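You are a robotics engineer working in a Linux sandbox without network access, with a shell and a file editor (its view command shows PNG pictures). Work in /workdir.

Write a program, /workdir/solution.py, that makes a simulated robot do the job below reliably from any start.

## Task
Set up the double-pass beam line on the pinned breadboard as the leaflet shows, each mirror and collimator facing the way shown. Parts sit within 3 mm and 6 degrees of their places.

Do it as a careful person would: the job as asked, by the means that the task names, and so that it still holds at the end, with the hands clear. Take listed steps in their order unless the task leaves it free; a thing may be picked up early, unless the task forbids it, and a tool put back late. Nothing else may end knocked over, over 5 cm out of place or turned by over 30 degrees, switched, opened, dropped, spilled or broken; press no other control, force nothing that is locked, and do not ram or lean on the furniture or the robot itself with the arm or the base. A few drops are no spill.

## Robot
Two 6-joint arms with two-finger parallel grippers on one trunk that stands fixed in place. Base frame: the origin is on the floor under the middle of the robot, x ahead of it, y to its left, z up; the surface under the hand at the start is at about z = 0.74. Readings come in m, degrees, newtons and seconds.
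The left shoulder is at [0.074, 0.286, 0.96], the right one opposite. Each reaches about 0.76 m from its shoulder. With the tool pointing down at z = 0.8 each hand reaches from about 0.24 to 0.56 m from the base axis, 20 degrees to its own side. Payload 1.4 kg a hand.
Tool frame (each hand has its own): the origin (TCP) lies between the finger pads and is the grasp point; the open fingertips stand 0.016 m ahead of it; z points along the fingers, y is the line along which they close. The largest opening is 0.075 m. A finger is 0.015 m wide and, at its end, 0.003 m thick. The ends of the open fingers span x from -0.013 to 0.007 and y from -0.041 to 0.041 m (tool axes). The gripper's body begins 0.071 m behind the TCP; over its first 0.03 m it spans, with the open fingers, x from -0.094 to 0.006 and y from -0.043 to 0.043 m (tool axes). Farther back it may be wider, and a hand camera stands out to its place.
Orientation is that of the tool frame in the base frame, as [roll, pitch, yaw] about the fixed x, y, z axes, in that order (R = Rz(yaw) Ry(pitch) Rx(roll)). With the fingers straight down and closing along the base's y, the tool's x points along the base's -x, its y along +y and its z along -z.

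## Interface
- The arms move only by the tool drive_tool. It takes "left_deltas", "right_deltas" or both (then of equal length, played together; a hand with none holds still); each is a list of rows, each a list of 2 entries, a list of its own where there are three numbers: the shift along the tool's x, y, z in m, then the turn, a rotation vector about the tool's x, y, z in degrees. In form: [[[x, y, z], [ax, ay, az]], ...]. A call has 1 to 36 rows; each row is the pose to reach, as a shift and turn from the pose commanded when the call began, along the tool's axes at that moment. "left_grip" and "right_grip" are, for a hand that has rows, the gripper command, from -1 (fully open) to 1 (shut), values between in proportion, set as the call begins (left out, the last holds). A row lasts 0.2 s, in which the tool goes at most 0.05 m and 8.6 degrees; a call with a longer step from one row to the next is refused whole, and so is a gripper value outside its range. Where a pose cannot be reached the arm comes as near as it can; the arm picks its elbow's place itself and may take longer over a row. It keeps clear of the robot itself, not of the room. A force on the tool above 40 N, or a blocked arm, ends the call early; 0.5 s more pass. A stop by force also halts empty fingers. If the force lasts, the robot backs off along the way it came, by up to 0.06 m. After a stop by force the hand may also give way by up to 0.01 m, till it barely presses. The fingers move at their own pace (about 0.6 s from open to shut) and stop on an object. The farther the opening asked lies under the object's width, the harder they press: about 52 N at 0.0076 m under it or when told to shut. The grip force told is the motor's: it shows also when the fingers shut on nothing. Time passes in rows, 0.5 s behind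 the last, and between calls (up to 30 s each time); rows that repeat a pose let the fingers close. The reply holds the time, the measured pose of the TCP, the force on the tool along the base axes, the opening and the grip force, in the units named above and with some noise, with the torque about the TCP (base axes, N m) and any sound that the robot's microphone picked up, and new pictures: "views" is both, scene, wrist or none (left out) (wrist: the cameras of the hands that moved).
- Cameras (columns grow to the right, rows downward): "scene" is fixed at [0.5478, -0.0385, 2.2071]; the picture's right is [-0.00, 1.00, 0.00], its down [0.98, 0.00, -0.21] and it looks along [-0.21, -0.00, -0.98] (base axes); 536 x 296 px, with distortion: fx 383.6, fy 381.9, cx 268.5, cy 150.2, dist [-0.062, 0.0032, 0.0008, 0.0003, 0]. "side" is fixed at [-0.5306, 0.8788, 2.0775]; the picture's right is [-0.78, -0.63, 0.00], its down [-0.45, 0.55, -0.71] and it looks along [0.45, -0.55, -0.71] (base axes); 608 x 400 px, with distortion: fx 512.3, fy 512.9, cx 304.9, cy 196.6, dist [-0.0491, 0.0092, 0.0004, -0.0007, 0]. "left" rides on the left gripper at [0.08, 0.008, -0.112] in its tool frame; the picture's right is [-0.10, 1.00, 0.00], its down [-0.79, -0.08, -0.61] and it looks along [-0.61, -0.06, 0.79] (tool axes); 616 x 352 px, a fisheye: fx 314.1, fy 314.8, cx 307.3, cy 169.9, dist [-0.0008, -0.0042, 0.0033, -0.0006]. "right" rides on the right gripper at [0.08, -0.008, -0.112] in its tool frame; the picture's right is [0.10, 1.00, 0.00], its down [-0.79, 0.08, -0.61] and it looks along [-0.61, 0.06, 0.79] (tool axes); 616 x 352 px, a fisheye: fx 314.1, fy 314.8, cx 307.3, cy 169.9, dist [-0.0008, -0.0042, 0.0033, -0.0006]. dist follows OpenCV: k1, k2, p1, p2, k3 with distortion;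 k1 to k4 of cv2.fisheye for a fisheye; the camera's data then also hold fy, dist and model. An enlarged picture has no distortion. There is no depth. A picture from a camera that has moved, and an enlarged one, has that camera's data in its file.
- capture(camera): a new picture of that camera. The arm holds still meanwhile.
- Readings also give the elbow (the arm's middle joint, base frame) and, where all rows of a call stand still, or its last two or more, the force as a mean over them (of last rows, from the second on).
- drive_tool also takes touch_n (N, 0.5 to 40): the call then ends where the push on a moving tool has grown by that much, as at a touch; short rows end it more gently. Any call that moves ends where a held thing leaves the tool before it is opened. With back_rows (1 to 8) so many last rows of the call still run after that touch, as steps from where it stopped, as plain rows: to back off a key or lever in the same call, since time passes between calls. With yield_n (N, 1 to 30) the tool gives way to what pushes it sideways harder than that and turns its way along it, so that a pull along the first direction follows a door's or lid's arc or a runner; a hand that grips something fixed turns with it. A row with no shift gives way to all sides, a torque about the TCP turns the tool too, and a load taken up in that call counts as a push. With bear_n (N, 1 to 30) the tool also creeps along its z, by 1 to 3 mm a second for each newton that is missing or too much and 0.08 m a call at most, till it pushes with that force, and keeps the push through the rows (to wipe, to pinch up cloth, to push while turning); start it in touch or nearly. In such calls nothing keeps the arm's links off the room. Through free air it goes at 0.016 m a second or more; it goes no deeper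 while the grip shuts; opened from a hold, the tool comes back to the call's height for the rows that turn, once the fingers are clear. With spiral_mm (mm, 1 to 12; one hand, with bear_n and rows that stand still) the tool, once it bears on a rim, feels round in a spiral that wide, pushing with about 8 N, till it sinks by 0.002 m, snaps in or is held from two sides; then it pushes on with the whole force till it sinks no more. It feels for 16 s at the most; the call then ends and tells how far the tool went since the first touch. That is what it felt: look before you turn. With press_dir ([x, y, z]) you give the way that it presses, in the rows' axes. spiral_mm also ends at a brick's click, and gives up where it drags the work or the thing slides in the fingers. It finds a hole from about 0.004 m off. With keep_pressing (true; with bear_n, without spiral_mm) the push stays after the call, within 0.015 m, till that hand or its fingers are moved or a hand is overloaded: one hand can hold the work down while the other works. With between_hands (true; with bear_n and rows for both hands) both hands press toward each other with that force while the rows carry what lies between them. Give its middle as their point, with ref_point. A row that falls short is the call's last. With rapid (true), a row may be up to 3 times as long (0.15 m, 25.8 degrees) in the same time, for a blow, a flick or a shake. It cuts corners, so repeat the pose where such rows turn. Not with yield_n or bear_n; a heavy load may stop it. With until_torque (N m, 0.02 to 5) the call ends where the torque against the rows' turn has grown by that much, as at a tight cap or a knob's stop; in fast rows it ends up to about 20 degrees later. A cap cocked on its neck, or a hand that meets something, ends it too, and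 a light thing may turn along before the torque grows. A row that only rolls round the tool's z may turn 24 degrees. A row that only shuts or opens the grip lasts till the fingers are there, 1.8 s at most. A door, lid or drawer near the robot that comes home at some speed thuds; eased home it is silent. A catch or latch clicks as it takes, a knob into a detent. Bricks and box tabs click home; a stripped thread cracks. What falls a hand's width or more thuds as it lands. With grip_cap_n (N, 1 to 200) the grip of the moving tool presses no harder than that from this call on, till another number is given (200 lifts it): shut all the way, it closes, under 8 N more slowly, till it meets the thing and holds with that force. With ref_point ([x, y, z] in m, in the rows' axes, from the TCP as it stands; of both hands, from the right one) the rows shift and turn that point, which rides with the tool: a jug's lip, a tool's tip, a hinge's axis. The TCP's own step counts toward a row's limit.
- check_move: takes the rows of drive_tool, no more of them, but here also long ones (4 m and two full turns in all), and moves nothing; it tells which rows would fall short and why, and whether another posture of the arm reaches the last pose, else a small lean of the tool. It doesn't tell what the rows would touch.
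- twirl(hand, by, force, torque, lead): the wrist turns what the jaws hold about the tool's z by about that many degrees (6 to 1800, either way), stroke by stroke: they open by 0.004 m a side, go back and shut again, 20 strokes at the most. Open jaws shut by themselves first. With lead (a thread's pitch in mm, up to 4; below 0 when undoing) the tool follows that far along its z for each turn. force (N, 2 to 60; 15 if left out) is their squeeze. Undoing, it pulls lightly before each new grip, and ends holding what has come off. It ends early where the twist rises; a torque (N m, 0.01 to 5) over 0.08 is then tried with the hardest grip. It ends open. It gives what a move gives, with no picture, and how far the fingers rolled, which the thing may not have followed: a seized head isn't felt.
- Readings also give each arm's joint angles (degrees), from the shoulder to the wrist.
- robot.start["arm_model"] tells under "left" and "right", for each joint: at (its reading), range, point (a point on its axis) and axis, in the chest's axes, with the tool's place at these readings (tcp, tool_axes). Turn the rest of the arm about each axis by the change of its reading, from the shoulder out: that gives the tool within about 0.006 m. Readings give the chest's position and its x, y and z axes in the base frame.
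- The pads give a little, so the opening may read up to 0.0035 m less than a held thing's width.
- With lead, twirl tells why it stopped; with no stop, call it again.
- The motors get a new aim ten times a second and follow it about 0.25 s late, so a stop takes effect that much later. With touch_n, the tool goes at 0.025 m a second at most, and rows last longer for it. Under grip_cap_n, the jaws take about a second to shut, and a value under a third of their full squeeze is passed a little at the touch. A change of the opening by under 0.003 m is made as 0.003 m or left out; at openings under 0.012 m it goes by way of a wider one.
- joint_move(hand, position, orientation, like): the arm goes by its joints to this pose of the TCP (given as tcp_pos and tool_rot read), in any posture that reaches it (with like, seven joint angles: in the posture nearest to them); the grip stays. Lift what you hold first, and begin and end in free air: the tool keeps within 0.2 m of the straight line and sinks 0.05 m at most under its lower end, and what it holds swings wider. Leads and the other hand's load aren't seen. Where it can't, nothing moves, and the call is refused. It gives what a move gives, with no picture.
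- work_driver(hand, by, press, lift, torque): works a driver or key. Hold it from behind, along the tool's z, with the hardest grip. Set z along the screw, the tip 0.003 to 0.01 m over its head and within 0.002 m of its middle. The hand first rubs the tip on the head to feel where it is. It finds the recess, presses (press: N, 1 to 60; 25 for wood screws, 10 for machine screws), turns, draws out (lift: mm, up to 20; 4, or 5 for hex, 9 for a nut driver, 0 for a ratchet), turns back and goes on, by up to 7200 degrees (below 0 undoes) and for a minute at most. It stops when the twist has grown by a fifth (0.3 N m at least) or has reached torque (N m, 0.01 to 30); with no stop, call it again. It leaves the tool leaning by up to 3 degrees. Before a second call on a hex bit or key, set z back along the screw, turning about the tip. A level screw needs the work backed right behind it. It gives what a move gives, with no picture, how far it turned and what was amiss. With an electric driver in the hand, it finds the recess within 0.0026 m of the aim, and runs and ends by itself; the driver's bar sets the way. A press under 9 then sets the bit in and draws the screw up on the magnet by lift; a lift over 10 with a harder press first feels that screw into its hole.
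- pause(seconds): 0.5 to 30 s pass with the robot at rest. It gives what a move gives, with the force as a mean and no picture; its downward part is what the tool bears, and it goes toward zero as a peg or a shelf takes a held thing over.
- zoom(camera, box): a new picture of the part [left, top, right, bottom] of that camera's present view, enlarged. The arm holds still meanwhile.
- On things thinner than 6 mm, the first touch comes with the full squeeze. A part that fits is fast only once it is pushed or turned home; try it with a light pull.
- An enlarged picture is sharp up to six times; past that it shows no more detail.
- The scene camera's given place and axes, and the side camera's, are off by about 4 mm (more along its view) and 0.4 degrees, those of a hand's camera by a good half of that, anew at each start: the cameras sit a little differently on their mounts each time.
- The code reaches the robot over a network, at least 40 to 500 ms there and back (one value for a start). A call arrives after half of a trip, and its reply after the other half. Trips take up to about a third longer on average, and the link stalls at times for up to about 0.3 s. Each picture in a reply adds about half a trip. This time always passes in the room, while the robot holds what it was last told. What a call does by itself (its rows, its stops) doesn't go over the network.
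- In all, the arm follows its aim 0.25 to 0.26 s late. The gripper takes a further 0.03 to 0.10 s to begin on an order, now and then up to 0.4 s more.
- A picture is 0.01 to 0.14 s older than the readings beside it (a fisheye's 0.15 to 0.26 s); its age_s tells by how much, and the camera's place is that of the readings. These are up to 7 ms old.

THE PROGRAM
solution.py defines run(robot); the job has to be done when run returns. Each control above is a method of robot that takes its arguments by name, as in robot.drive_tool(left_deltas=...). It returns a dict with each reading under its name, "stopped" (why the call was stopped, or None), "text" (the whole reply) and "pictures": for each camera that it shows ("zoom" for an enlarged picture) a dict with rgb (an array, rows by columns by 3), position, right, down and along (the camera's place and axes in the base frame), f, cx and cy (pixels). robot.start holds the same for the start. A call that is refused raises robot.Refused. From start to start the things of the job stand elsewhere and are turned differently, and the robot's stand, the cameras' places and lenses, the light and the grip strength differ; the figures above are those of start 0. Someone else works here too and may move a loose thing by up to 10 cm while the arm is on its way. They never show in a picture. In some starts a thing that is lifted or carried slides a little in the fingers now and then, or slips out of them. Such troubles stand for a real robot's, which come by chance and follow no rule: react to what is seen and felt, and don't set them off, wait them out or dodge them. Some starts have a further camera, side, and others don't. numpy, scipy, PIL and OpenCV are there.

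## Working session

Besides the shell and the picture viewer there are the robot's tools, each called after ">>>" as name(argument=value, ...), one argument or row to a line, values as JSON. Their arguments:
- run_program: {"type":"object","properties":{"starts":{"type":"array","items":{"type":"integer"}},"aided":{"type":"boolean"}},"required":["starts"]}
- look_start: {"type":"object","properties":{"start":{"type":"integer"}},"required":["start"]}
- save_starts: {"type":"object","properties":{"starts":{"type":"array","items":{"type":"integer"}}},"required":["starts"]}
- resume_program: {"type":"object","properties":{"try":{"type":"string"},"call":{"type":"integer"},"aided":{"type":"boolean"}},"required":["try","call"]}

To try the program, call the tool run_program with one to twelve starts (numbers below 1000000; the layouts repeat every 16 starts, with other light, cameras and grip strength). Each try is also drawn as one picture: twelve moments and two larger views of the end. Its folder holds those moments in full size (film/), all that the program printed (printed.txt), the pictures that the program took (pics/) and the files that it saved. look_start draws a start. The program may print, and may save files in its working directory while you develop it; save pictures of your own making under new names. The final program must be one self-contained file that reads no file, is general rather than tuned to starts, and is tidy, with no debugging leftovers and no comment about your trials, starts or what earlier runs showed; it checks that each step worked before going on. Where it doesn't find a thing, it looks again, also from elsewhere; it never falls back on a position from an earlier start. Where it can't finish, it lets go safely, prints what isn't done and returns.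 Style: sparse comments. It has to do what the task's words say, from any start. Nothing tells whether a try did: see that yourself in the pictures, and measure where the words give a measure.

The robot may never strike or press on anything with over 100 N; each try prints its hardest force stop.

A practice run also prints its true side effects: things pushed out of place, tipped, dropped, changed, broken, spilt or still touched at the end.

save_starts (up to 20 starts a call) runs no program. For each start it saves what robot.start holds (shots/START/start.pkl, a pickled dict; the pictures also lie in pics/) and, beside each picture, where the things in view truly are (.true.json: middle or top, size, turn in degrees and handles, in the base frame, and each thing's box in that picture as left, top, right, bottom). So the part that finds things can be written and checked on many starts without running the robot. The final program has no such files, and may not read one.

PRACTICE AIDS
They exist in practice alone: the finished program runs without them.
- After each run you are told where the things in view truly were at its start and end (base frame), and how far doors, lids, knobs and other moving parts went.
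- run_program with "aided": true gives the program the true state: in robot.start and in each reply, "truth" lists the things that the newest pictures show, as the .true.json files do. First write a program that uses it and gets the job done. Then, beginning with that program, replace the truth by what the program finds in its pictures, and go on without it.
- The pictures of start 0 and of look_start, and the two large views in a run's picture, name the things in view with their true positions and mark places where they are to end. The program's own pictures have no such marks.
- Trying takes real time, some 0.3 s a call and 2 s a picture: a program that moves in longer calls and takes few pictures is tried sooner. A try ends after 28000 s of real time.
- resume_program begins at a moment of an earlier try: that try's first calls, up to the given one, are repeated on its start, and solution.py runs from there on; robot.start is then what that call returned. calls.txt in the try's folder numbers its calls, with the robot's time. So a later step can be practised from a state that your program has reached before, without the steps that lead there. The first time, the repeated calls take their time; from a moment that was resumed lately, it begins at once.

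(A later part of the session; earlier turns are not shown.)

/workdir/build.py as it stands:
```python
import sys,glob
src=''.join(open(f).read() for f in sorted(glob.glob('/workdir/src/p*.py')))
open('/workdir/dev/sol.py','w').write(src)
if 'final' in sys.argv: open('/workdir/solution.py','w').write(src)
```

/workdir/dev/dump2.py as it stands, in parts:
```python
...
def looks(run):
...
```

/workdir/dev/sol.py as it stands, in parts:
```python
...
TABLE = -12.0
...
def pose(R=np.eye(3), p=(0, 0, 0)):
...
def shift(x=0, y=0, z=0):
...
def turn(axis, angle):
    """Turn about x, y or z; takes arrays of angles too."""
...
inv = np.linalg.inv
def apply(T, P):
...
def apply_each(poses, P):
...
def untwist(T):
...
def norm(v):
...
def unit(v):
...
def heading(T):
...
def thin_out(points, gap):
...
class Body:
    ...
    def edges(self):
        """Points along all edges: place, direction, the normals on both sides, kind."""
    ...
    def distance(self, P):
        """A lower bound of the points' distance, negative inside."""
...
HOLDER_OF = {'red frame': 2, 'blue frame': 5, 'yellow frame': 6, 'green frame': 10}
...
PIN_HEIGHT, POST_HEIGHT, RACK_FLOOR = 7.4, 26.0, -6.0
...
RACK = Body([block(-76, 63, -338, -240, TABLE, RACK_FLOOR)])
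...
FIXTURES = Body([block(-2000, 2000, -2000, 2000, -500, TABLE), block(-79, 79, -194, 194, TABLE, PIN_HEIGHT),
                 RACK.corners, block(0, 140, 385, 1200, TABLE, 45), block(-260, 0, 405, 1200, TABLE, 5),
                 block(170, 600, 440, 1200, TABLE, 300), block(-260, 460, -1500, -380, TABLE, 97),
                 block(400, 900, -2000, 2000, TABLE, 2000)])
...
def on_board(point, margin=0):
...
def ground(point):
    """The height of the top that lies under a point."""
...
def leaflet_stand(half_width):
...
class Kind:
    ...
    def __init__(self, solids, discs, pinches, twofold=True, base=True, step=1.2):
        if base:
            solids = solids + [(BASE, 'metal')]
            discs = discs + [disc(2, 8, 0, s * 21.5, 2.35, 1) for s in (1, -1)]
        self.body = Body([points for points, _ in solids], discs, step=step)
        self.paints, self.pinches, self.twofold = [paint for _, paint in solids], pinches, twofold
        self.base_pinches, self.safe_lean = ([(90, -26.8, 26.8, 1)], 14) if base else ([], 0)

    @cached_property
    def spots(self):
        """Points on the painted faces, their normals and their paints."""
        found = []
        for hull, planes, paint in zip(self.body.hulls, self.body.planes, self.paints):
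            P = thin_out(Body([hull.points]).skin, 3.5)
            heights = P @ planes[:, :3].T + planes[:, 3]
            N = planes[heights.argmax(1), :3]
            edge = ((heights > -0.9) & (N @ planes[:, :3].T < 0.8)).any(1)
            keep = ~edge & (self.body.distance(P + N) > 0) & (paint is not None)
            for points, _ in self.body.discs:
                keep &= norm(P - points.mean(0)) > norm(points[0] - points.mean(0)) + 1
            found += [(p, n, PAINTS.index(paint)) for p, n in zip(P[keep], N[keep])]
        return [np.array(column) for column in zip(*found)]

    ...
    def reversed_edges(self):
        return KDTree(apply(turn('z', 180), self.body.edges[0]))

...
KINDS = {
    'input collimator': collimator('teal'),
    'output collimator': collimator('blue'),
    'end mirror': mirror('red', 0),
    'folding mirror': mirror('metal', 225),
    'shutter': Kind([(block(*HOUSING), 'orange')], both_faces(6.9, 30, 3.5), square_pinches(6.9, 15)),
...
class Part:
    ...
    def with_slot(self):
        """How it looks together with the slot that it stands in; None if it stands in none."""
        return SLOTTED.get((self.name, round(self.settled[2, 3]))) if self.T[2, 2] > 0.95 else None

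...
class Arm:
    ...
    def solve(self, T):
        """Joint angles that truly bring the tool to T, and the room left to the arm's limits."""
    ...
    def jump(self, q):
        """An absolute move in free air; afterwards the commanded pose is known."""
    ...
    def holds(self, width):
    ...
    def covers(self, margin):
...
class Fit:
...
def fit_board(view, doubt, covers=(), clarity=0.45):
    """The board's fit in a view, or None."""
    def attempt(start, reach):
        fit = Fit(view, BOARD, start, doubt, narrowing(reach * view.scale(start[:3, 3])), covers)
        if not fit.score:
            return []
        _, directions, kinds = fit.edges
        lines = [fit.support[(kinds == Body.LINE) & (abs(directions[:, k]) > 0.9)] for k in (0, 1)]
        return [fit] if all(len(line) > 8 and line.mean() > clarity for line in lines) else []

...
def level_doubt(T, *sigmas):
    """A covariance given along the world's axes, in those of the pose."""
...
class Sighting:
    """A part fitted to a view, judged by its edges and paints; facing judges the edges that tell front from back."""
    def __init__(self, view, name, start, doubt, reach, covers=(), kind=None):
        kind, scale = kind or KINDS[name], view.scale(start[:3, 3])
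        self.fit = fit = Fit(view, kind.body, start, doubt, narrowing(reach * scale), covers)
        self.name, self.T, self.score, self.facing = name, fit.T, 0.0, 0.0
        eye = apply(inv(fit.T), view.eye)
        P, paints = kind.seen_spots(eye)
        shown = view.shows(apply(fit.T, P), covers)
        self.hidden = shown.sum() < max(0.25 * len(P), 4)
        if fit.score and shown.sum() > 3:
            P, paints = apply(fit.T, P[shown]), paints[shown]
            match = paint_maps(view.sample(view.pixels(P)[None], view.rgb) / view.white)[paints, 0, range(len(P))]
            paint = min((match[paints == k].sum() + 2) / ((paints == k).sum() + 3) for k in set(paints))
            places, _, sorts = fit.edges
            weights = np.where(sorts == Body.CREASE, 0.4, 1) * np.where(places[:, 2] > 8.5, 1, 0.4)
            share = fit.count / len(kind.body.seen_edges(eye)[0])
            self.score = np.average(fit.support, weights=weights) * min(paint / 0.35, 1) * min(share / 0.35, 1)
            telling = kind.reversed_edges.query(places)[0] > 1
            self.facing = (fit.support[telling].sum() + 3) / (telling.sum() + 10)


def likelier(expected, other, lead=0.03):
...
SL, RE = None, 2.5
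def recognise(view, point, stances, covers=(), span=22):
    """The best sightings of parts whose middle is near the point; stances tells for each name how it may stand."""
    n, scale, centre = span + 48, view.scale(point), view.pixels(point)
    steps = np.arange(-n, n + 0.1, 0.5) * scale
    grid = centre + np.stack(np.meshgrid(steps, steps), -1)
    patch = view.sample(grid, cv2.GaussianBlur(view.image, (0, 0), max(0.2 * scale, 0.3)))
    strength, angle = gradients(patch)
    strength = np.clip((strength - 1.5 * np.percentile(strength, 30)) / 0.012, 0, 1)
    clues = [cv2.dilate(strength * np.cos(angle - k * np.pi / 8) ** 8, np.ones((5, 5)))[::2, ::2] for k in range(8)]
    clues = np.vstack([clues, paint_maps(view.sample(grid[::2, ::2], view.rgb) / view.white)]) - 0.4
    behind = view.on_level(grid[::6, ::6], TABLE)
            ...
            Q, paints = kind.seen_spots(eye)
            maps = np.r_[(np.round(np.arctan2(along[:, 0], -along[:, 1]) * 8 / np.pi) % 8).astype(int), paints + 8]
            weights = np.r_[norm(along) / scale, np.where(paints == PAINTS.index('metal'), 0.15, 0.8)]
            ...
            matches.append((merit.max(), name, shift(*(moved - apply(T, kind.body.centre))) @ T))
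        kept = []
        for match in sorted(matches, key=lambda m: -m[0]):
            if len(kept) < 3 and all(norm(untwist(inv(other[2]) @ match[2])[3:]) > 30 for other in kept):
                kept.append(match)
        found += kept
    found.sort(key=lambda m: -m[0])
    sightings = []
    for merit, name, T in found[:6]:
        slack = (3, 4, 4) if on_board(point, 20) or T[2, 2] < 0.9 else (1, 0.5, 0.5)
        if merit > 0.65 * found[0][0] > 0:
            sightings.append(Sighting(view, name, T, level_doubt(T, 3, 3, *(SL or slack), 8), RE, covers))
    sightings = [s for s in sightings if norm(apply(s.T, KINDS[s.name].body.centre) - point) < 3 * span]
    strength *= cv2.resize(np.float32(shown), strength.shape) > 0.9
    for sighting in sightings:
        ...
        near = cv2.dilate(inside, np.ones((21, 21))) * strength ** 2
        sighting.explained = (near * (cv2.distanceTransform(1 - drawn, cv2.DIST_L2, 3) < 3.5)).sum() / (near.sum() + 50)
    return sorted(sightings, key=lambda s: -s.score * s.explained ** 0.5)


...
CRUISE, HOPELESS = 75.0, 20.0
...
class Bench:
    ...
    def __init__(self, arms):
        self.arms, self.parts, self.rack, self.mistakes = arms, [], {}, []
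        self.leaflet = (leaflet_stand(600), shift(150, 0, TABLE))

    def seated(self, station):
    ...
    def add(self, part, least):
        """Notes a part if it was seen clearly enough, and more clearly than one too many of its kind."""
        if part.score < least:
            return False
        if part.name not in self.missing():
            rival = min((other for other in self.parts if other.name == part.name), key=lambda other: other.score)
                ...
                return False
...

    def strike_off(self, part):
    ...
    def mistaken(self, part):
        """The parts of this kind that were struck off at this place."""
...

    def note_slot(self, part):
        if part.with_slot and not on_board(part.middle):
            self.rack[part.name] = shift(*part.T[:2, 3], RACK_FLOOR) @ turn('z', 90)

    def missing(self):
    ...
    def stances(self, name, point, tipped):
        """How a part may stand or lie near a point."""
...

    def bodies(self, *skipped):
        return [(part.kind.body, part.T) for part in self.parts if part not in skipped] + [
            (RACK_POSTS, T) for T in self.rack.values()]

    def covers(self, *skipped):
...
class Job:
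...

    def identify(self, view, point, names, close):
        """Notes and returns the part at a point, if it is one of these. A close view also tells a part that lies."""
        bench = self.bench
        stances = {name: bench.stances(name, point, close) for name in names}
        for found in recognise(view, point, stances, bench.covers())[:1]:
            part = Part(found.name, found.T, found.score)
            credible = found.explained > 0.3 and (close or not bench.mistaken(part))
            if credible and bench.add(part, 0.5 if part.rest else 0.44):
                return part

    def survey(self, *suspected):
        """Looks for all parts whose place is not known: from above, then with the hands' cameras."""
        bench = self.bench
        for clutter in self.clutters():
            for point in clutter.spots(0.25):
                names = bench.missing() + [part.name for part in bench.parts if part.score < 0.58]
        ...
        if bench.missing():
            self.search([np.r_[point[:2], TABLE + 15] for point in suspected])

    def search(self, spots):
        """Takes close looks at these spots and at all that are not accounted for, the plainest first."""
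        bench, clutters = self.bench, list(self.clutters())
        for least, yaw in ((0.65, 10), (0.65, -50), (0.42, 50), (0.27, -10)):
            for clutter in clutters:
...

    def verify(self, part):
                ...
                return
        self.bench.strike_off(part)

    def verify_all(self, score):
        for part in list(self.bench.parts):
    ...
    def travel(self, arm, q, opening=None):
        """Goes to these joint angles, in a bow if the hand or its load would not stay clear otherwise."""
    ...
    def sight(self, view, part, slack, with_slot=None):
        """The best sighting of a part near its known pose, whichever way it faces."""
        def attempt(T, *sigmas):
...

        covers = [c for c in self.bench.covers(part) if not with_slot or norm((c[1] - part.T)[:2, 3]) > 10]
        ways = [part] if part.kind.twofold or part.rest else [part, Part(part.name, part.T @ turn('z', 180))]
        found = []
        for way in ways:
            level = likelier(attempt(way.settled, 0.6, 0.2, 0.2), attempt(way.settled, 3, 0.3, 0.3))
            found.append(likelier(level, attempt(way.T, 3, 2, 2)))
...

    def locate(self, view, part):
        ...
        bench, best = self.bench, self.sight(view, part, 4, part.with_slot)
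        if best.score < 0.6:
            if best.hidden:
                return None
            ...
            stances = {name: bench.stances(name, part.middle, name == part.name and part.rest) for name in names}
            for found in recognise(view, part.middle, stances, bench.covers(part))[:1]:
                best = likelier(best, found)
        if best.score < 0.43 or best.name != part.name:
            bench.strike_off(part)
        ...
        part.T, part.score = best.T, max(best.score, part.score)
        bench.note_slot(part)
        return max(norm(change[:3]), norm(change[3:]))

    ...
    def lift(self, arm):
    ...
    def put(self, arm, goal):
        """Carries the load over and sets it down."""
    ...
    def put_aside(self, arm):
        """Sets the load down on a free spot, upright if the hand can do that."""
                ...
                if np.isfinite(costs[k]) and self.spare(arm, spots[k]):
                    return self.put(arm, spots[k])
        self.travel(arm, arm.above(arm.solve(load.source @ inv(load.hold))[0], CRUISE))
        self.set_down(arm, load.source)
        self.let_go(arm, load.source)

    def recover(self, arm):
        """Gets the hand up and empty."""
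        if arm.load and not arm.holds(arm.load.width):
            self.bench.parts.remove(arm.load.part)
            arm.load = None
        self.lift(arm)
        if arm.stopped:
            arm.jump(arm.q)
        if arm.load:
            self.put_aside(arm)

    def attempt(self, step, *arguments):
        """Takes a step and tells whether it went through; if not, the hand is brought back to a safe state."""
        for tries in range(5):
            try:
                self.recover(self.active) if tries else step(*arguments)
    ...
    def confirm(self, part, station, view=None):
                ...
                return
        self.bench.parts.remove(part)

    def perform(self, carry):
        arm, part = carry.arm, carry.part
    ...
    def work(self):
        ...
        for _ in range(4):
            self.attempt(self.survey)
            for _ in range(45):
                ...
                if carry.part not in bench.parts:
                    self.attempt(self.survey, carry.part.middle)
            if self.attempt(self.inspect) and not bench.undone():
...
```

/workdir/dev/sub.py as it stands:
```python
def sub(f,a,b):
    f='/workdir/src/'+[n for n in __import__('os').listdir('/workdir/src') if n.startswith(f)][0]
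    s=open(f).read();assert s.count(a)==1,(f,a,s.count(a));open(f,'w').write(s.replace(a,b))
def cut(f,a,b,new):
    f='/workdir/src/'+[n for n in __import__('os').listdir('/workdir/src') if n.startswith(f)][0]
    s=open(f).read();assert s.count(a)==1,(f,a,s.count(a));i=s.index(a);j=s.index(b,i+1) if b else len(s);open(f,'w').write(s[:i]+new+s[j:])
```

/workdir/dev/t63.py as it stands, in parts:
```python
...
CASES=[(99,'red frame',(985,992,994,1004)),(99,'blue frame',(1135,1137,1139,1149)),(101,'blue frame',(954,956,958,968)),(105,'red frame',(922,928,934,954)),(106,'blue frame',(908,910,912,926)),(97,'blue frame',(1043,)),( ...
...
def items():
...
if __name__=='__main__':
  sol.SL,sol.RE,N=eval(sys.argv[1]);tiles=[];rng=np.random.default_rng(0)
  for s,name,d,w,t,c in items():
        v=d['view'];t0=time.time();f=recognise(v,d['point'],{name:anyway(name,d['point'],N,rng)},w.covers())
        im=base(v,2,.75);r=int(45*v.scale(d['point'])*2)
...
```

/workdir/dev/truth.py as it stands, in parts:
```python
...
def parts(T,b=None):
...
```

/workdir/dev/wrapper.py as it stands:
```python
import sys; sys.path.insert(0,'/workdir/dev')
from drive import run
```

View /workdir/v.png

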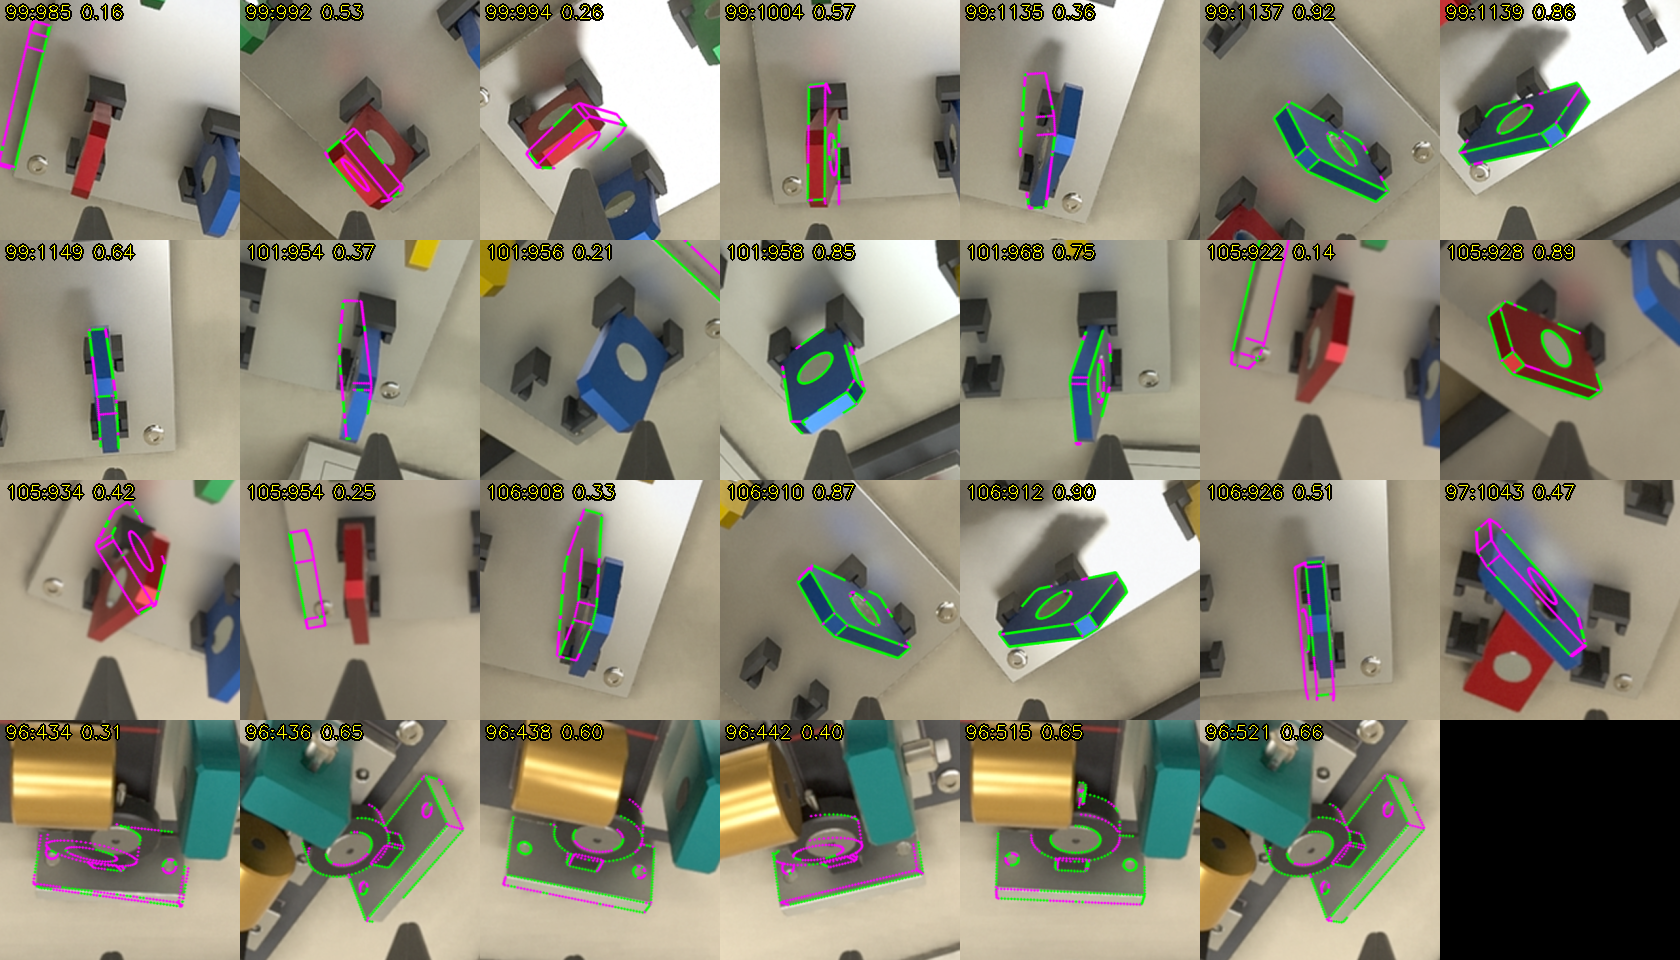

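```bash
cd /workdir/dev; export OMP_NUM_THREADS=1 OPENBLAS_NUM_THREADS=1; cp /tmp/src_keep/* ../src/; cat > /tmp/e.py <<'E'
import sys;sys.path.insert(0,'/workdir/dev')
from sub import *
sub('p4b','''def recognise(view, point, stances, covers=(), span=22):
    """The best sightings of parts whose middle is near the point; stances tells for each name how it may stand."""
''','''def recognise(view, point, stances, covers=(), rough=False, span=22):
    """The best sightings of parts whose middle is near the point; stances tells for each name how it may stand."""
    def fitted(name, T):
        slack = (5, 8, 8) if rough else (3, 4, 4) if on_board(point, 20) or T[2, 2] < 0.9 else (1, 0.5, 0.5)
        return Sighting(view, name, T, level_doubt(T, 3, 3, *slack, 8), 4 if rough else 2.5, covers)

''')
cut('p4b',"        kept = []\n","    sightings = [s for s in sightings if","""        kept = []
        for match in sorted(matches, key=lambda m: -m[0]):
            if len(kept) < count and all(norm(untwist(inv(other[2]) @ match[2])[3:]) > 30 for other in kept):
                kept.append(match)
        found += kept
    found.sort(key=lambda m: -m[0])
    sightings = [fitted(name, T) for merit, name, T in found[:2 * count] if merit > 0.65 * found[0][0] > 0]
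    for best in sorted(sightings, key=lambda s: -s.score)[:2 * rough]:
        middle = shift(*KINDS[best.name].body.centre)
        sightings += [fitted(best.name, best.T @ middle @ turn(axis, 180) @ inv(middle)) for axis in 'xz']
""")
sub('p4b',"    found = []\n    for name, poses in stances.items():","    found, count = [], 16 if rough else 3\n    for name, poses in stances.items():")
sub('p4b',"""        self.name, self.T, self.score, self.facing = name, fit.T, 0.0, 0.0
""","""        self.name, self.T, self.score, self.facing = name, fit.T, 0.0, 0.0
        if fit.T[2, 2] < 0.7:
            # A lying part that seems sunk into the top is nearer than it looks.
            corners, ray = apply(fit.T, kind.body.corners), view.eye - fit.T[:3, 3]
            self.T = shift(*ray / ray[2] * max(min(map(ground, corners)) - corners[:, 2].min(), 0)) @ fit.T
""")
E
python3 /tmp/e.py; python3 ../build.py; sed -i 's/sol.SL,sol.RE,N=eval/N=eval/; s/rng)},w.covers())/rng)},w.covers(),True)/' t63.py; python3 t63.py 1200 /workdir/v.png > /tmp/a.txt & python3 t63.py 2400 /workdir/v2.png > /tmp/b.txt; wait; paste /tmp/a.txt <(cut -d' ' -f5- /tmp/b.txt)
```

```text
99 red frame 985 score 0.18 expl 0.54 tilt 83 (true 15) [  7. -34. -14.] 1.8s	score 0.18 expl 0.54 tilt 83 (true 15) [  7. -34. -14.] 3.3s
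99 red frame 992 score 0.63 expl 0.63 tilt 20 (true 15) [13. -3. -2.] 2.0s	score 0.89 expl 0.74 tilt 15 (true 15) [12. -5.  0.] 3.4s
99 red frame 994 score 0.65 expl 0.56 tilt 20 (true 15) [15. -6. -1.] 1.9s	score 0.79 expl 0.58 tilt 15 (true 15) [12. -7. -0.] 3.3s
99 red frame 1004 score 0.84 expl 0.42 tilt 120 (true 15) [11. -8.  3.] 1.8s	score 0.83 expl 0.42 tilt 114 (true 15) [13. -8.  1.] 3.4s
99 blue frame 1135 score 0.44 expl 0.43 tilt 118 (true 54) [ 13. -12.  -2.] 2.1s	score 0.39 expl 0.48 tilt 172 (true 54) [ 12. -13.  -2.] 3.3s
99 blue frame 1137 score 0.92 expl 0.79 tilt 54 (true 54) [11. -5.  1.] 2.1s	score 0.91 expl 0.79 tilt 54 (true 54) [12. -5. -0.] 3.3s
99 blue frame 1139 score 0.86 expl 0.65 tilt 54 (true 54) [12. -6. -0.] 2.1s	score 0.86 expl 0.65 tilt 54 (true 54) [12. -6.  0.] 3.5s
99 blue frame 1149 score 0.91 expl 0.45 tilt 171 (true 54) [ 9. -6.  5.] 2.0s	score 0.78 expl 0.41 tilt 45 (true 54) [ 9. -6.  2.] 3.3s
101 blue frame 954 score 0.85 expl 0.48 tilt 21 (true 14) [13.  3. -0.] 1.9s	score 0.60 expl 0.25 tilt 72 (true 14) [ 12.   4. -10.] 3.3s
101 blue frame 956 score 0.86 expl 0.80 tilt 14 (true 14) [8. 4. 1.] 1.9s	score 0.86 expl 0.80 tilt 14 (true 14) [8. 4. 1.] 3.4s
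101 blue frame 958 score 0.85 expl 0.76 tilt 14 (true 14) [10.  3. -1.] 1.9s	score 0.85 expl 0.76 tilt 15 (true 14) [10.  3. -1.] 3.2s
101 blue frame 968 score 0.88 expl 0.82 tilt 14 (true 14) [10.  3. -2.] 2.0s	score 0.88 expl 0.82 tilt 14 (true 14) [10.  3. -1.] 3.2s
105 red frame 922 score 0.47 expl 0.43 tilt 118 (true 64) [-1. -1. -6.] 1.7s	score 0.48 expl 0.28 tilt 124 (true 64) [-16.  -7.   2.] 3.5s
105 red frame 928 score 0.89 expl 0.81 tilt 65 (true 64) [-4. -3. -4.] 2.1s	score 0.89 expl 0.81 tilt 65 (true 64) [-4. -3. -3.] 3.4s
105 red frame 934 score 0.55 expl 0.56 tilt 146 (true 64) [-8. -2.  3.] 2.1s	score 0.83 expl 0.82 tilt 65 (true 64) [-1.  2. -6.] 3.2s
105 red frame 954 score 0.58 expl 0.28 tilt 175 (true 64) [-10.   2.   3.] 1.9s	score 0.51 expl 0.64 tilt 127 (true 64) [  6. -10.  -5.] 3.2s
106 blue frame 908 score 0.38 expl 0.53 tilt 54 (true 48) [10. -1. -4.] 2.0s	score 0.42 expl 0.44 tilt 123 (true 48) [ 6.  8. -0.] 3.5s
106 blue frame 910 score 0.87 expl 0.79 tilt 48 (true 48) [7. 0. 0.] 2.1s	score 0.87 expl 0.79 tilt 48 (true 48) [7. 0. 0.] 3.4s
106 blue frame 912 score 0.90 expl 0.64 tilt 48 (true 48) [ 8.  0. -2.] 2.0s	score 0.90 expl 0.64 tilt 48 (true 48) [ 8.  0. -2.] 3.1s
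106 blue frame 926 score 0.72 expl 0.37 tilt 134 (true 48) [ 7. -0.  3.] 2.0s	score 0.77 expl 0.40 tilt 47 (true 48) [ 7. -0.  1.] 3.4s
97 blue frame 1043 score 0.55 expl 0.48 tilt 70 (true 90) [-0. -6.  9.] 2.1s	score 0.85 expl 0.54 tilt 89 (true 90) [ 1. -9.  3.] 3.6s
96 iris 434 score 0.68 expl 0.34 tilt 128 (true 66) [16. -2. -4.] 3.2s	0.66 expl 0.37 tilt 120 (true 66) [16.  8. -5.] 5.7s
96 iris 436 score 0.66 expl 0.67 tilt 68 (true 66) [-2. -3. -1.] 3.3s	0.32 expl 0.58 tilt 52 (true 66) [-2.  0.  9.] 6.1s
96 iris 438 score 0.60 expl 0.77 tilt 67 (true 66) [-3. -2. -1.] 3.2s	0.62 expl 0.78 tilt 66 (true 66) [-3. -2. -0.] 6.2s
96 iris 442 score 0.47 expl 0.46 tilt 49 (true 66) [-8.  7. 15.] 3.2s	0.64 expl 0.38 tilt 117 (true 66) [ 17. -14.  -6.] 6.1s
96 iris 515 score 0.65 expl 0.76 tilt 66 (true 66) [-2. -2. -0.] 3.3s	0.65 expl 0.76 tilt 66 (true 66) [-2. -2. -0.] 5.7s
96 iris 521 score 0.66 expl 0.67 tilt 68 (true 66) [-2. -2. -0.] 3.2s	0.67 expl 0.67 tilt 67 (true 66) [-2. -2. -0.] 6.3s
```

```bash
cd /workdir/dev; export OMP_NUM_THREADS=1 OPENBLAS_NUM_THREADS=1; cat > /tmp/e.py <<'E'
import sys;sys.path.insert(0,'/workdir/dev')
from sub import *
sub('p2',"if self.T[2, 2] > 0.95 else None","if self.T[2, 2] > 0.99 else None")
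sub('p4b','''    return sorted(sightings, key=lambda s: -s.score * s.explained ** 0.5)
''','''    return max(sightings, key=lambda s: s.merit, default=None)
''')
sub('p4b','''        sighting.explained = (near * (cv2.distanceTransform(1 - drawn, cv2.DIST_L2, 3) < 3.5)).sum() / (near.sum() + 50)
''','''        sighting.explained = (near * (cv2.distanceTransform(1 - drawn, cv2.DIST_L2, 3) < 3.5)).sum() / (near.sum() + 50)
        sighting.merit = sighting.score * sighting.explained ** 0.5
''')
sub('p4b','''    """The best sightings of parts whose middle is near the point; stances tells for each name how it may stand."""
''','''    """The best sighting of a part near the point, or None; stances tells for each name how it may stand."""
''')
sub('p5','''    def note_slot(self, part):
        if part.with_slot and not on_board(part.middle):
''','''    def note_slot(self, part, sure=False):
        if part.with_slot and not on_board(part.middle) and (sure or part.name not in self.rack):
''')
sub('p5','''    def bodies(self, *skipped):
''','''    def leanings(self, name, point):
        """A sample of all the ways in which a part may lean on something near a point."""
        poses = np.array([pose(R) for R in Rotation.random(2000, self.rng).as_matrix()])
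        poses[:, 2, 3] = ground(point) + 3 - apply_each(poses, KINDS[name].body.corners)[..., 2].min(1)
        return poses

    def bodies(self, *skipped):
''')
sub('p5',"        self.leaflet = (leaflet_stand(600), shift(150, 0, TABLE))\n","        self.leaflet, self.rng = (leaflet_stand(600), shift(150, 0, TABLE)), np.random.default_rng(0)\n")
sub('p5','''        if part.score < least:
            return False
''','''        if part.score < least or (FIXTURES.distance(part.middle) < 0 and not on_board(part.middle)):
            return False
''')
cut('p6',"    def identify(","    def survey(",'''    def identify(self, view, point, names, close):
        """Notes and returns the part at a point if it is one of these. A close view also tells one that has fallen."""
        bench = self.bench
        found = recognise(view, point, {name: bench.stances(name, point, close) for name in names}, bench.covers())
        merit = found.merit if found else 0
        if close and merit < 0.6:
            other = recognise(view, point, {name: bench.leanings(name, point) for name in names}, bench.covers(), True)
            if other and other.score > 0.58 and other.explained > 0.52 and other.merit > merit + 0.04:
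                found = other
        if found and found.explained > 0.3:
            part = Part(found.name, found.T, found.score)
            if (close or not bench.mistaken(part)) and bench.add(part, 0.5 if part.rest else 0.44):
                return part

''')
sub('p6',"def survey(self, *suspected):","def survey(self):")
sub('p6',"            self.search([np.r_[point[:2], TABLE + 15] for point in suspected])\n","            self.search()\n")
sub('p6','''    def search(self, spots):
        """Takes close looks at these spots and at all that are not accounted for, the plainest first."""
        bench, clutters = self.bench, list(self.clutters())
''','''    def search(self):
        """Takes close looks where parts were last seen and at all that is not accounted for, the plainest first."""
        bench, clutters = self.bench, list(self.clutters())
        last_seen = [np.r_[part.middle[:2], TABLE + 15] for part in bench.mistakes if part.name in bench.missing()]
        spots = list(thin_out(np.reshape(last_seen, (-1, 3)), 30))
''')
sub('p7','''        if best.score < 0.6:
            if best.hidden:''','''        sure = best.score > 0.6
        if not sure:
            if best.hidden:''')
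sub('p7','''            for found in recognise(view, part.middle, stances, bench.covers(part))[:1]:
                best = likelier(best, found)
''','''            best = likelier(best, recognise(view, part.middle, stances, bench.covers(part)) or best)
''')
sub('p7',"        bench.note_slot(part)\n","        bench.note_slot(part, sure)\n")
sub('p7','''                    return self.put(arm, spots[k])
        self.travel(''','''                    return self.put(arm, spots[k])
        self.put_back(arm)

    def put_back(self, arm):
        load = arm.load
        self.travel(''')
sub('p7',"arm.solve(load.source @ inv(load.hold))[0], CRUISE))","arm.solve(load.source @ inv(load.hold))[0], CRUISE))")
cut('p7',"    def recover(","    def attempt(",'''    def recover(self, arm):
        """Gets the hand up and empty."""
        load = arm.load
        self.lift(arm)
        if arm.stopped:
            arm.jump(arm.q)
        if load and arm.holds(load.width):
            self.put_aside(arm)
        elif load:
            if arm.opening > 1.5:
                self.put_back(arm)
            self.bench.strike_off(load.part)
            arm.load = None

''')
sub('p7',"        self.bench.parts.remove(part)\n\n    def perform","        self.bench.strike_off(part)\n\n    def perform")
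sub('p7',"self.attempt(self.survey, carry.part.middle)","self.attempt(self.survey)")
E
python3 /tmp/e.py; python3 ../build.py; awk 'length>120{print FILENAME": "FNR}' sol.py; python3 unused.py; grep -n "recognise(" *.py | grep -v "^sol.py\|^solution_run" | cut -c1-60 | head -20
python3 - <<'E'
import pickle,glob
# opening after a real slip: at the stop and after the following calls
for run in ('026_start77','026_start78','026_start80','025_start65'):
    f=open(f'/workdir/runs/{run}/calls.pkl','rb');pickle.load(f);k=0;out=[]
    try:
        while 1:
            n,kw,o=pickle.load(f)
            if isinstance(o,dict) and o.get('stopped'): k=4;side='left' if 'left hand' in o['stopped'] else 'right';out.append([])
            if k and isinstance(o,dict) and side+'_width' in o: out[-1].append((n[:5],o[side+'_width']));k-=1
    except EOFError: print(run,out)
E
```

```text
e3.py:107:            found = recognise(view, part.middle, s
e6.py:68:        found = recognise(view, point, stances, sel
e8.py:11:        for found in recognise(view, point, stances
e8.py:64:            for found in recognise(view, part.middl
e9.py:16:        for found in recognise(view, point, stances
sol025.py:1043:def recognise(view, point, stances, covers=()
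sol025.py:1437:        for found in recognise(view, point, s
sol025.py:1594:            for found in recognise(view, part
sol026.py:1062:def recognise(view, point, stances, covers=()
sol026.py:1474:        for found in recognise(view, point, s
sol026.py:1633:            for found in recognise(view, part
t10.py:15:            n+=1;v=j.overhead.look(pt,190);S=recog
t11.py:4:    v=j.overhead.look(p.middle,190);S=recognise(v,p
t13.py:6:    j,P=job(run);p=[p for p in P if p.name==n][0];v
t33.py:13:        S=recognise(d['view'],pt,st,d['covers'])
t36.py:18:            S=recognise(d['view'],pt,{n:b.stances(
t63.py:18:        v=d['view'];t0=time.time();f=recognise(v,d
026_start77 [[('drive', 0.0), ('drive', 0.0), ('joint', 0.0), ('drive', 0.0)]]
026_start78 [[('drive', 0.0), ('drive', 0.0), ('joint', 0.0), ('drive', 0.0)], [('drive', 0.0), ('drive', 0.0), ('joint', 0.0), ('drive', 0.0)], [('drive', 0.0), ('drive', 0.0), ('joint', 0.0), ('drive', 0.0)]]
026_start80 [[('drive', 0.0), ('drive', 0.0), ('joint', 0.0), ('drive', 0.0)]]
025_start65 [[('drive', 0.0), ('drive', 0.0), ('joint', 0.0), ('drive', 0.0)]]
```

```bash
cd /workdir/dev; export OMP_NUM_THREADS=1 OPENBLAS_NUM_THREADS=1; cat > t64.py <<'E'
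from dump2 import *
for s in map(int,sys.argv[1:]):
    run=f'027_start{s}';D,end=looks(run);seen=set();n=0;t0=time.time()
    for d in D:
        if d['what']!='identify': continue
        key=(tuple(d['names']),*np.round(d['point'][:2]/15),round(heading(d['tool'])/20))
        if key in seen: continue
        seen.add(key);n+=1
        w=bench(run,d);w.rack={k:shift(x,y,RACK_FLOOR)@turn('z',90) for k,(x,y) in zip(HOLDER_OF,((30.5,-314),(30.5,-266),(-41,-266),(-41,-314)))}
        j=Job.__new__(Job);j.bench=w;w.rng=np.random.default_rng(n);p=j.identify(d['view'],d['point'],d['names'],True)
        if p:
            tr=min(d['truth'],key=lambda t:norm(apply(d['stand'],np.array(t['centre'])*1000)-p.middle)) if d['truth'] else None
            print(s,d['n'],p.name,p.middle.round(),f'rest {p.rest} tilt {np.degrees(np.arccos(p.T[2,2])):.0f} score {p.score:.2f} |',tr and (tr['name'],tr.get('tilt'),round(norm(apply(d['stand'],np.array(tr['centre'])*1000)-p.middle))),flush=True)
    print(s,n,'looks',round(time.time()-t0),'s',flush=True)
E
python3 t64.py 99 105 107 97 > /tmp/a.txt 2>&1 & python3 t64.py 96 106 101 > /tmp/b.txt 2>&1; wait; cat /tmp/a.txt /tmp/b.txt
```

```text
Still running in the background as job /tmp/bash_jobs.1000/9391e1e86b6d (pid 12218).
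```

```bash
cat /tmp/a.txt /tmp/b.txt
```

```text
99 207 isolator [-142. -225.    2.] rest 4 tilt 90 score 0.66 | ('isolator', 90, 14)
99 432 input collimator [132. 194.   2.] rest 1 tilt 74 score 0.72 | ('input collimator', 74, 11)
99 687 shutter [-119.  264.    9.] rest 3 tilt 108 score 0.83 | ('shutter block', 108, 15)
99 749 output collimator [-151.  -89.    2.] rest 1 tilt 74 score 0.71 | ('output collimator', 74, 14)
99 992 red frame [  26. -315.   27.] rest 0 tilt 15 score 0.89 | ('half-wave plate', 15, 13)
99 994 red frame [  23. -320.   35.] rest 0 tilt 15 score 0.74 | ('half-wave plate', 15, 16)
99 1004 red frame [  26. -316.   27.] rest 0 tilt 14 score 0.83 | ('half-wave plate', 15, 14)
99 1009 red frame [  25. -316.   28.] rest 0 tilt 14 score 0.91 | ('half-wave plate', 15, 12)
99 1137 blue frame [  23. -265.   22.] rest 2 tilt 54 score 0.91 | ('framed lens', 54, 12)
99 1139 blue frame [  23. -266.   21.] rest 3 tilt 54 score 0.86 | ('framed lens', 54, 13)
99 1149 blue frame [  23. -268.   18.] rest 0 tilt 1 score 0.57 | ('framed lens', 54, 14)
99 1154 blue frame [  29. -267.   16.] rest 3 tilt 125 score 0.87 | ('framed lens', 54, 19)
99 1156 red frame [  25. -316.   28.] rest 0 tilt 14 score 0.90 | ('half-wave plate', 15, 13)
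99 1166 red frame [  31. -317.   12.] rest 0 tilt 0 score 0.48 | ('half-wave plate', 15, 24)
99 1239 blue frame [  23. -266.   22.] rest 3 tilt 54 score 0.89 | ('framed lens', 54, 13)
99 1241 red frame [  26. -315.   27.] rest 0 tilt 15 score 0.90 | ('half-wave plate', 15, 13)
99 1338 red frame [  30. -316.   12.] rest 0 tilt 0 score 0.65 | ('half-wave plate', 15, 23)
99 45 looks 210 s
105 928 red frame [  25. -316.   18.] rest 2 tilt 65 score 0.89 | ('half-wave plate', 64, 6)
105 934 red frame [  25. -313.   20.] rest 2 tilt 64 score 0.83 | ('half-wave plate', 64, 5)
105 982 red frame [  30. -314.   17.] rest 2 tilt 120 score 0.86 | ('half-wave plate', 64, 5)
105 1084 yellow frame [ -42. -266.   18.] rest 0 tilt 0 score 0.87 | ('quarter-wave plate', 0, 6)
105 1115 red frame [  20. -314.   24.] rest 2 tilt 168 score 0.81 | ('half-wave plate', 64, 10)
105 44 looks 138 s
107 508 iris [ 112. -335.   -4.] rest 1 tilt 102 score 0.64 | ('iris mount', 102, 4)
107 785 output collimator [-137.   39.    2.] rest 7 tilt 98 score 0.76 | ('output collimator', 97, 2)
107 28 looks 141 s
97 711 output collimator [-121. -185.    2.] rest 7 tilt 98 score 0.68 | ('output collimator', 97, 9)
97 759 holder [-185.  368.   -2.] rest 1 tilt 100 score 0.58 | ('slotted holder', 101, 9)
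97 941 red frame [  55. -294.   -5.] rest 1 tilt 90 score 0.91 | ('half-wave plate', 90, 10)
97 1043 blue frame [  16. -293.    9.] rest 2 tilt 90 score 0.85 | ('framed lens', 90, 9)
97 4 looks 14 s
96 283 splitter [-136.  276.   -0.] rest 4 tilt 90 score 0.70 | ('splitter block', 90, 4)
96 434 iris [ 74. 144.  10.] rest 1 tilt 66 score 0.62 | ('iris mount', 66, 3)
96 438 iris [ 75. 144.   9.] rest 4 tilt 67 score 0.59 | ('iris mount', 66, 3)
96 442 iris [ 75. 143.  10.] rest 4 tilt 66 score 0.63 | ('iris mount', 66, 3)
96 511 splitter [-114.  200.   -0.] rest 1 tilt 90 score 0.70 | ('splitter block', 90, 3)
96 660 end mirror [ 69. 344.  -1.] rest 1 tilt 103 score 0.53 | ('end mirror', 102, 4)
96 670 iris [ 76. 143.   9.] rest 4 tilt 68 score 0.67 | ('iris mount', 66, 3)
96 865 iris [ 74. 143.  10.] rest 1 tilt 65 score 0.63 | ('iris mount', 66, 4)
96 874 red frame [  31. -313.   18.] rest 0 tilt 0 score 0.90 | ('half-wave plate', 0, 1)
96 990 green frame [-151. -316.   -8.] rest 1 tilt 90 score 0.97 | ('quarter-wave plate', 0, 125)
96 1021 iris [ 75. 144.  10.] rest 4 tilt 67 score 0.64 | ('iris mount', 66, 3)
96 66 looks 351 s
106 235 modulator [-92. -90.   3.] rest 4 tilt 87 score 0.58 | ('modulator', 67, 7)
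106 325 input collimator [-167.  -26.    2.] rest 7 tilt 97 score 0.71 | ('input collimator', 97, 6)
106 910 blue frame [  22. -266.   21.] rest 3 tilt 47 score 0.87 | ('framed lens', 48, 7)
106 912 blue frame [  23. -266.   19.] rest 3 tilt 48 score 0.90 | ('framed lens', 48, 8)
106 926 blue frame [  22. -268.   18.] rest 0 tilt 1 score 0.58 | ('framed lens', 48, 7)
106 1004 yellow frame [ -43. -266.   18.] rest 0 tilt 0 score 0.83 | ('quarter-wave plate', 0, 6)
106 1032 blue frame [  30. -269.    8.] rest 2 tilt 88 score 0.54 | ('framed lens', 48, 20)
106 48 looks 139 s
101 225 holder [-149.   46.    5.] rest 0 tilt 0 score 0.63 | ('slotted holder', 0, 8)
101 354 modulator [-248. -184.    0.] rest 4 tilt 90 score 0.73 | ('modulator', 90, 8)
101 356 modulator [-248. -185.    0.] rest 4 tilt 90 score 0.73 | ('modulator', 90, 8)
101 956 blue frame [  25. -268.   28.] rest 0 tilt 14 score 0.86 | ('framed lens', 14, 9)
101 958 blue frame [  27. -269.   26.] rest 0 tilt 14 score 0.86 | ('framed lens', 14, 11)
101 968 blue frame [  28. -269.   24.] rest 0 tilt 14 score 0.89 | ('framed lens', 14, 12)
101 1099 green frame [-176. -295.   -8.] rest 4 tilt 92 score 0.96 | ('output collimator', 0, 175)
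101 1113 blue frame [  27. -269.   28.] rest 0 tilt 15 score 0.84 | ('framed lens', 14, 11)
101 56 looks 165 s
```

```bash
cd /workdir/dev; export OMP_NUM_THREADS=1 OPENBLAS_NUM_THREADS=1; cat > /tmp/e.py <<'E'
import sys;sys.path.insert(0,'/workdir/dev')
from sub import *
sub('p2','''        self.base_pinches, self.safe_lean = ([(90, -26.8, 26.8, 1)], 14) if base else ([], 0)
''','''        self.base_pinches, self.safe_lean = ([(90, -26.8, 26.8, 1)], 14) if base else ([], 0)
        # The turn after which it looks much the same, yet is the wrong way round.
        self.reverse = turn('z', 180) if base else shift(z=2 * self.body.centre[2]) @ turn('x', 180)
''')
sub('p2',"KDTree(apply(turn('z', 180), self.body.edges[0]))","KDTree(apply(self.reverse, self.body.edges[0]))")
E
python3 /tmp/e.py; python3 ../build.py; cat > t65.py <<'E'
from dump2 import *
from t63 import CASES
def both(j,v,p):
    out=[]
    for T in (p.T,p.T@p.kind.reverse):
        o=j.sight(v,Part(p.name,T),4);out.append((o.score,o.facing))
    n=abs(unit(v.eye-p.middle)@p.T[:3,0])
    return f'face {n:.2f} true {out[0][0]:.2f}+{out[0][1]:.2f} flip {out[1][0]:.2f}+{out[1][1]:.2f} margin {sum(out[0])-sum(out[1]):+.2f}'
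REF={(99,'red frame'):992,(99,'blue frame'):1137,(101,'blue frame'):956,(105,'red frame'):928,(106,'blue frame'):910,(97,'blue frame'):1043,(97,'red frame'):941,(101,'green frame'):1099}
for (s,name),n in REF.items():
    run=f'027_start{s}';D,end=looks(run);d=next(d for d in D if d['n']==n and d['what']=='identify')
    def job(d):
        w=bench(run,d);w.rack={k:shift(x,y,RACK_FLOOR)@turn('z',90) for k,(x,y) in zip(HOLDER_OF,((30.5,-314),(30.5,-266),(-41,-266),(-41,-314)))}
        w.parts=[p for p in w.parts if p.name!=name];j=Job.__new__(Job);j.bench=w;return j
    p=job(d).identify(d['view'],d['point'],[name],True);k=0
    for e in D:
        if e['n']>n-12 and norm((e['point']-p.middle)[:2])<25 and k<9: k+=1;print(s,name,e['n'],e['what'],both(job(e),e['view'],p),flush=True)
for s in (96,100,107,99,105,106):
  try: run=f'027_start{s}';D,end=looks(run)
  except Exception: continue
  for e in D:
    if e['what']=='locate' and 'frame' in e['name'] and not Part(e['name'],e['T']).with_slot and e['point'][2]<15 and not RACK.distance(np.r_[e['point'][:2],-10])<0:
        w=bench(run,e);w.parts=[p for p in w.parts if p.name!=e['name']];j=Job.__new__(Job);j.bench=w;p=Part(e['name'],e['T']);print(s,p.name,e['n'],'rest',p.rest,both(j,e['view'],p),flush=True)
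E
python3 t65.py
```

```text
99 red frame 985 identify face 0.03 true 0.80+0.74 flip 0.75+0.53 margin +0.27
99 red frame 987 locate face 0.29 true 0.81+0.91 flip 0.62+0.21 margin +0.88
99 red frame 989 locate face 0.20 true 0.80+0.82 flip 0.69+0.44 margin +0.48
99 red frame 992 identify face 0.39 true 0.89+0.89 flip 0.71+0.20 margin +0.87
99 red frame 994 identify face 0.28 true 0.72+0.81 flip 0.66+0.41 margin +0.46
99 red frame 1004 identify face 0.11 true 0.83+0.79 flip 0.81+0.36 margin +0.46
99 red frame 1166 identify face 0.05 true 0.71+0.87 flip 0.64+0.60 margin +0.34
99 blue frame 1135 identify face 0.11 true 0.76+0.71 flip 0.66+0.61 margin +0.20
99 blue frame 1137 identify face 0.30 true 0.91+0.80 flip 0.74+0.29 margin +0.68
99 blue frame 1139 identify face 0.35 true 0.86+0.82 flip 0.64+0.26 margin +0.78
99 blue frame 1149 identify face 0.03 true 0.82+0.54 flip 0.79+0.51 margin +0.06
99 blue frame 1151 locate face 0.17 true 0.82+0.76 flip 0.73+0.43 margin +0.41
99 blue frame 1224 locate face 0.35 true 0.94+0.86 flip 0.71+0.22 margin +0.87
99 blue frame 1239 identify face 0.34 true 0.89+0.84 flip 0.69+0.27 margin +0.78
99 blue frame 1324 identify face 0.34 true 0.89+0.84 flip 0.68+0.25 margin +0.81
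99 blue frame 1403 identify face 0.34 true 0.90+0.85 flip 0.68+0.27 margin +0.79
101 blue frame 954 identify face 0.08 true 0.86+0.71 flip 0.84+0.45 margin +0.28
101 blue frame 956 identify face 0.56 true 0.86+0.87 flip 0.68+0.07 margin +0.98
101 blue frame 958 identify face 0.47 true 0.85+0.85 flip 0.66+0.16 margin +0.89
101 blue frame 968 identify face 0.16 true 0.88+0.73 flip 0.80+0.47 margin +0.33
101 blue frame 970 locate face 0.35 true 0.88+0.83 flip 0.72+0.16 margin +0.82
105 red frame 922 identify face 0.16 true 0.84+0.68 flip 0.81+0.41 margin +0.29
105 red frame 928 identify face 0.47 true 0.89+0.82 flip 0.66+0.23 margin +0.82
105 red frame 934 identify face 0.27 true 0.47+0.28 flip 0.46+0.34 margin -0.06
105 red frame 954 identify face 0.07 true 0.47+0.36 flip 0.74+0.33 margin -0.23
105 red frame 1117 locate face 0.28 true 0.87+0.76 flip 0.73+0.33 margin +0.56
106 blue frame 908 identify face 0.10 true 0.75+0.74 flip 0.69+0.56 margin +0.24
106 blue frame 910 identify face 0.30 true 0.87+0.75 flip 0.75+0.31 margin +0.56
106 blue frame 912 identify face 0.34 true 0.90+0.83 flip 0.71+0.27 margin +0.75
106 blue frame 926 identify face 0.04 true 0.77+0.81 flip 0.73+0.52 margin +0.33
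106 blue frame 928 locate face 0.16 true 0.82+0.82 flip 0.73+0.46 margin +0.46
106 blue frame 1034 locate face 0.17 true 0.81+0.78 flip 0.72+0.44 margin +0.43
97 blue frame 1045 locate face 0.61 true 0.90+0.75 flip 0.72+0.11 margin +0.82
97 blue frame 1070 locate face 0.61 true 0.87+0.74 flip 0.69+0.11 margin +0.82
97 blue frame 1080 locate face 0.12 true 0.79+0.66 flip 0.86+0.35 margin +0.24
97 blue frame 1083 locate face 0.22 true 0.75+0.61 flip 0.63+0.21 margin +0.53
97 blue frame 1109 locate face 0.61 true 0.89+0.75 flip 0.71+0.11 margin +0.83
97 blue frame 1140 locate face 0.61 true 0.87+0.74 flip 0.69+0.10 margin +0.82
97 blue frame 1171 locate face 0.61 true 0.88+0.74 flip 0.70+0.11 margin +0.81
97 red frame 941 identify face 0.83 true 0.91+0.79 flip 0.63+0.05 margin +1.02
97 red frame 943 locate face 0.78 true 0.81+0.73 flip 0.56+0.08 margin +0.90
97 red frame 1064 locate face 0.79 true 0.90+0.70 flip 0.70+0.13 margin +0.77
97 red frame 1066 locate face 0.78 true 0.86+0.71 flip 0.69+0.04 margin +0.83
97 red frame 1068 locate face 0.78 true 0.89+0.75 flip 0.61+0.08 margin +0.95
97 red frame 1103 locate face 0.79 true 0.90+0.71 flip 0.71+0.14 margin +0.75
97 red frame 1105 locate face 0.78 true 0.87+0.72 flip 0.68+0.04 margin +0.87
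97 red frame 1107 locate face 0.78 true 0.87+0.73 flip 0.61+0.09 margin +0.89
97 red frame 1134 locate face 0.79 true 0.90+0.71 flip 0.70+0.13 margin +0.77
101 green frame 1099 identify face 0.92 true 0.96+0.80 flip 0.74+0.18 margin +0.84
101 green frame 1101 locate face 0.91 true 0.96+0.77 flip 0.69+0.08 margin +0.96
101 green frame 1105 identify face 0.90 true 0.96+0.72 flip 0.73+0.13 margin +0.83
101 green frame 1109 identify face 0.94 true 0.94+0.77 flip 0.74+0.10 margin +0.86
101 green frame 1123 identify face 0.91 true 0.97+0.75 flip 0.73+0.10 margin +0.90
101 green frame 1181 locate face 0.91 true 0.96+0.76 flip 0.68+0.07 margin +0.97
101 green frame 1279 locate face 0.75 true 0.76+0.72 flip 0.67+0.16 margin +0.64
101 green frame 1299 locate face 0.91 true 0.93+0.69 flip 0.69+0.07 margin +0.87
101 green frame 1301 locate face 0.92 true 0.96+0.78 flip 0.76+0.15 margin +0.84
96 green frame 992 rest 1 face 0.91 true 0.89+0.71 flip 0.67+0.06 margin +0.85
96 green frame 1046 rest 1 face 0.87 true 0.97+0.73 flip 0.72+0.11 margin +0.87
96 green frame 1049 rest 1 face 0.86 true 0.95+0.66 flip 0.73+0.14 margin +0.74
96 green frame 1062 rest 1 face 1.00 true 0.99+0.86 flip 0.76+0.07 margin +1.02
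96 green frame 1065 rest 1 face 1.00 true 0.98+0.85 flip 0.75+0.08 margin +0.99
```

```bash
cd /workdir/dev; export OMP_NUM_THREADS=1 OPENBLAS_NUM_THREADS=1; cat > /tmp/e.py <<'E'
import sys;sys.path.insert(0,'/workdir/dev')
from sub import *
sub('p7','''        ways = [part] if part.kind.twofold or part.rest else [part, Part(part.name, part.T @ turn('z', 180))]
        found = []
        for way in ways:
''','''        certain = part.with_slot if part.name in HOLDER_OF else part.kind.twofold or part.rest
        found = []
        for way in [part] if certain else [part, Part(part.name, part.T @ part.kind.reverse)]:
''')
E
python3 /tmp/e.py; python3 ../build.py; awk 'length>120{print FILENAME": "FNR}' sol.py; python3 unused.py; echo "2 4" > DROPS; cp wrapper.py ../solution.py; python3 -c "import drive"; grep -n "hook(Job,'survey'" drive.py | cut -c1-80
```

```text
19:    hook(Job,'survey',lambda o,j,*a: say('survey missing',j.bench.missing(),[
```

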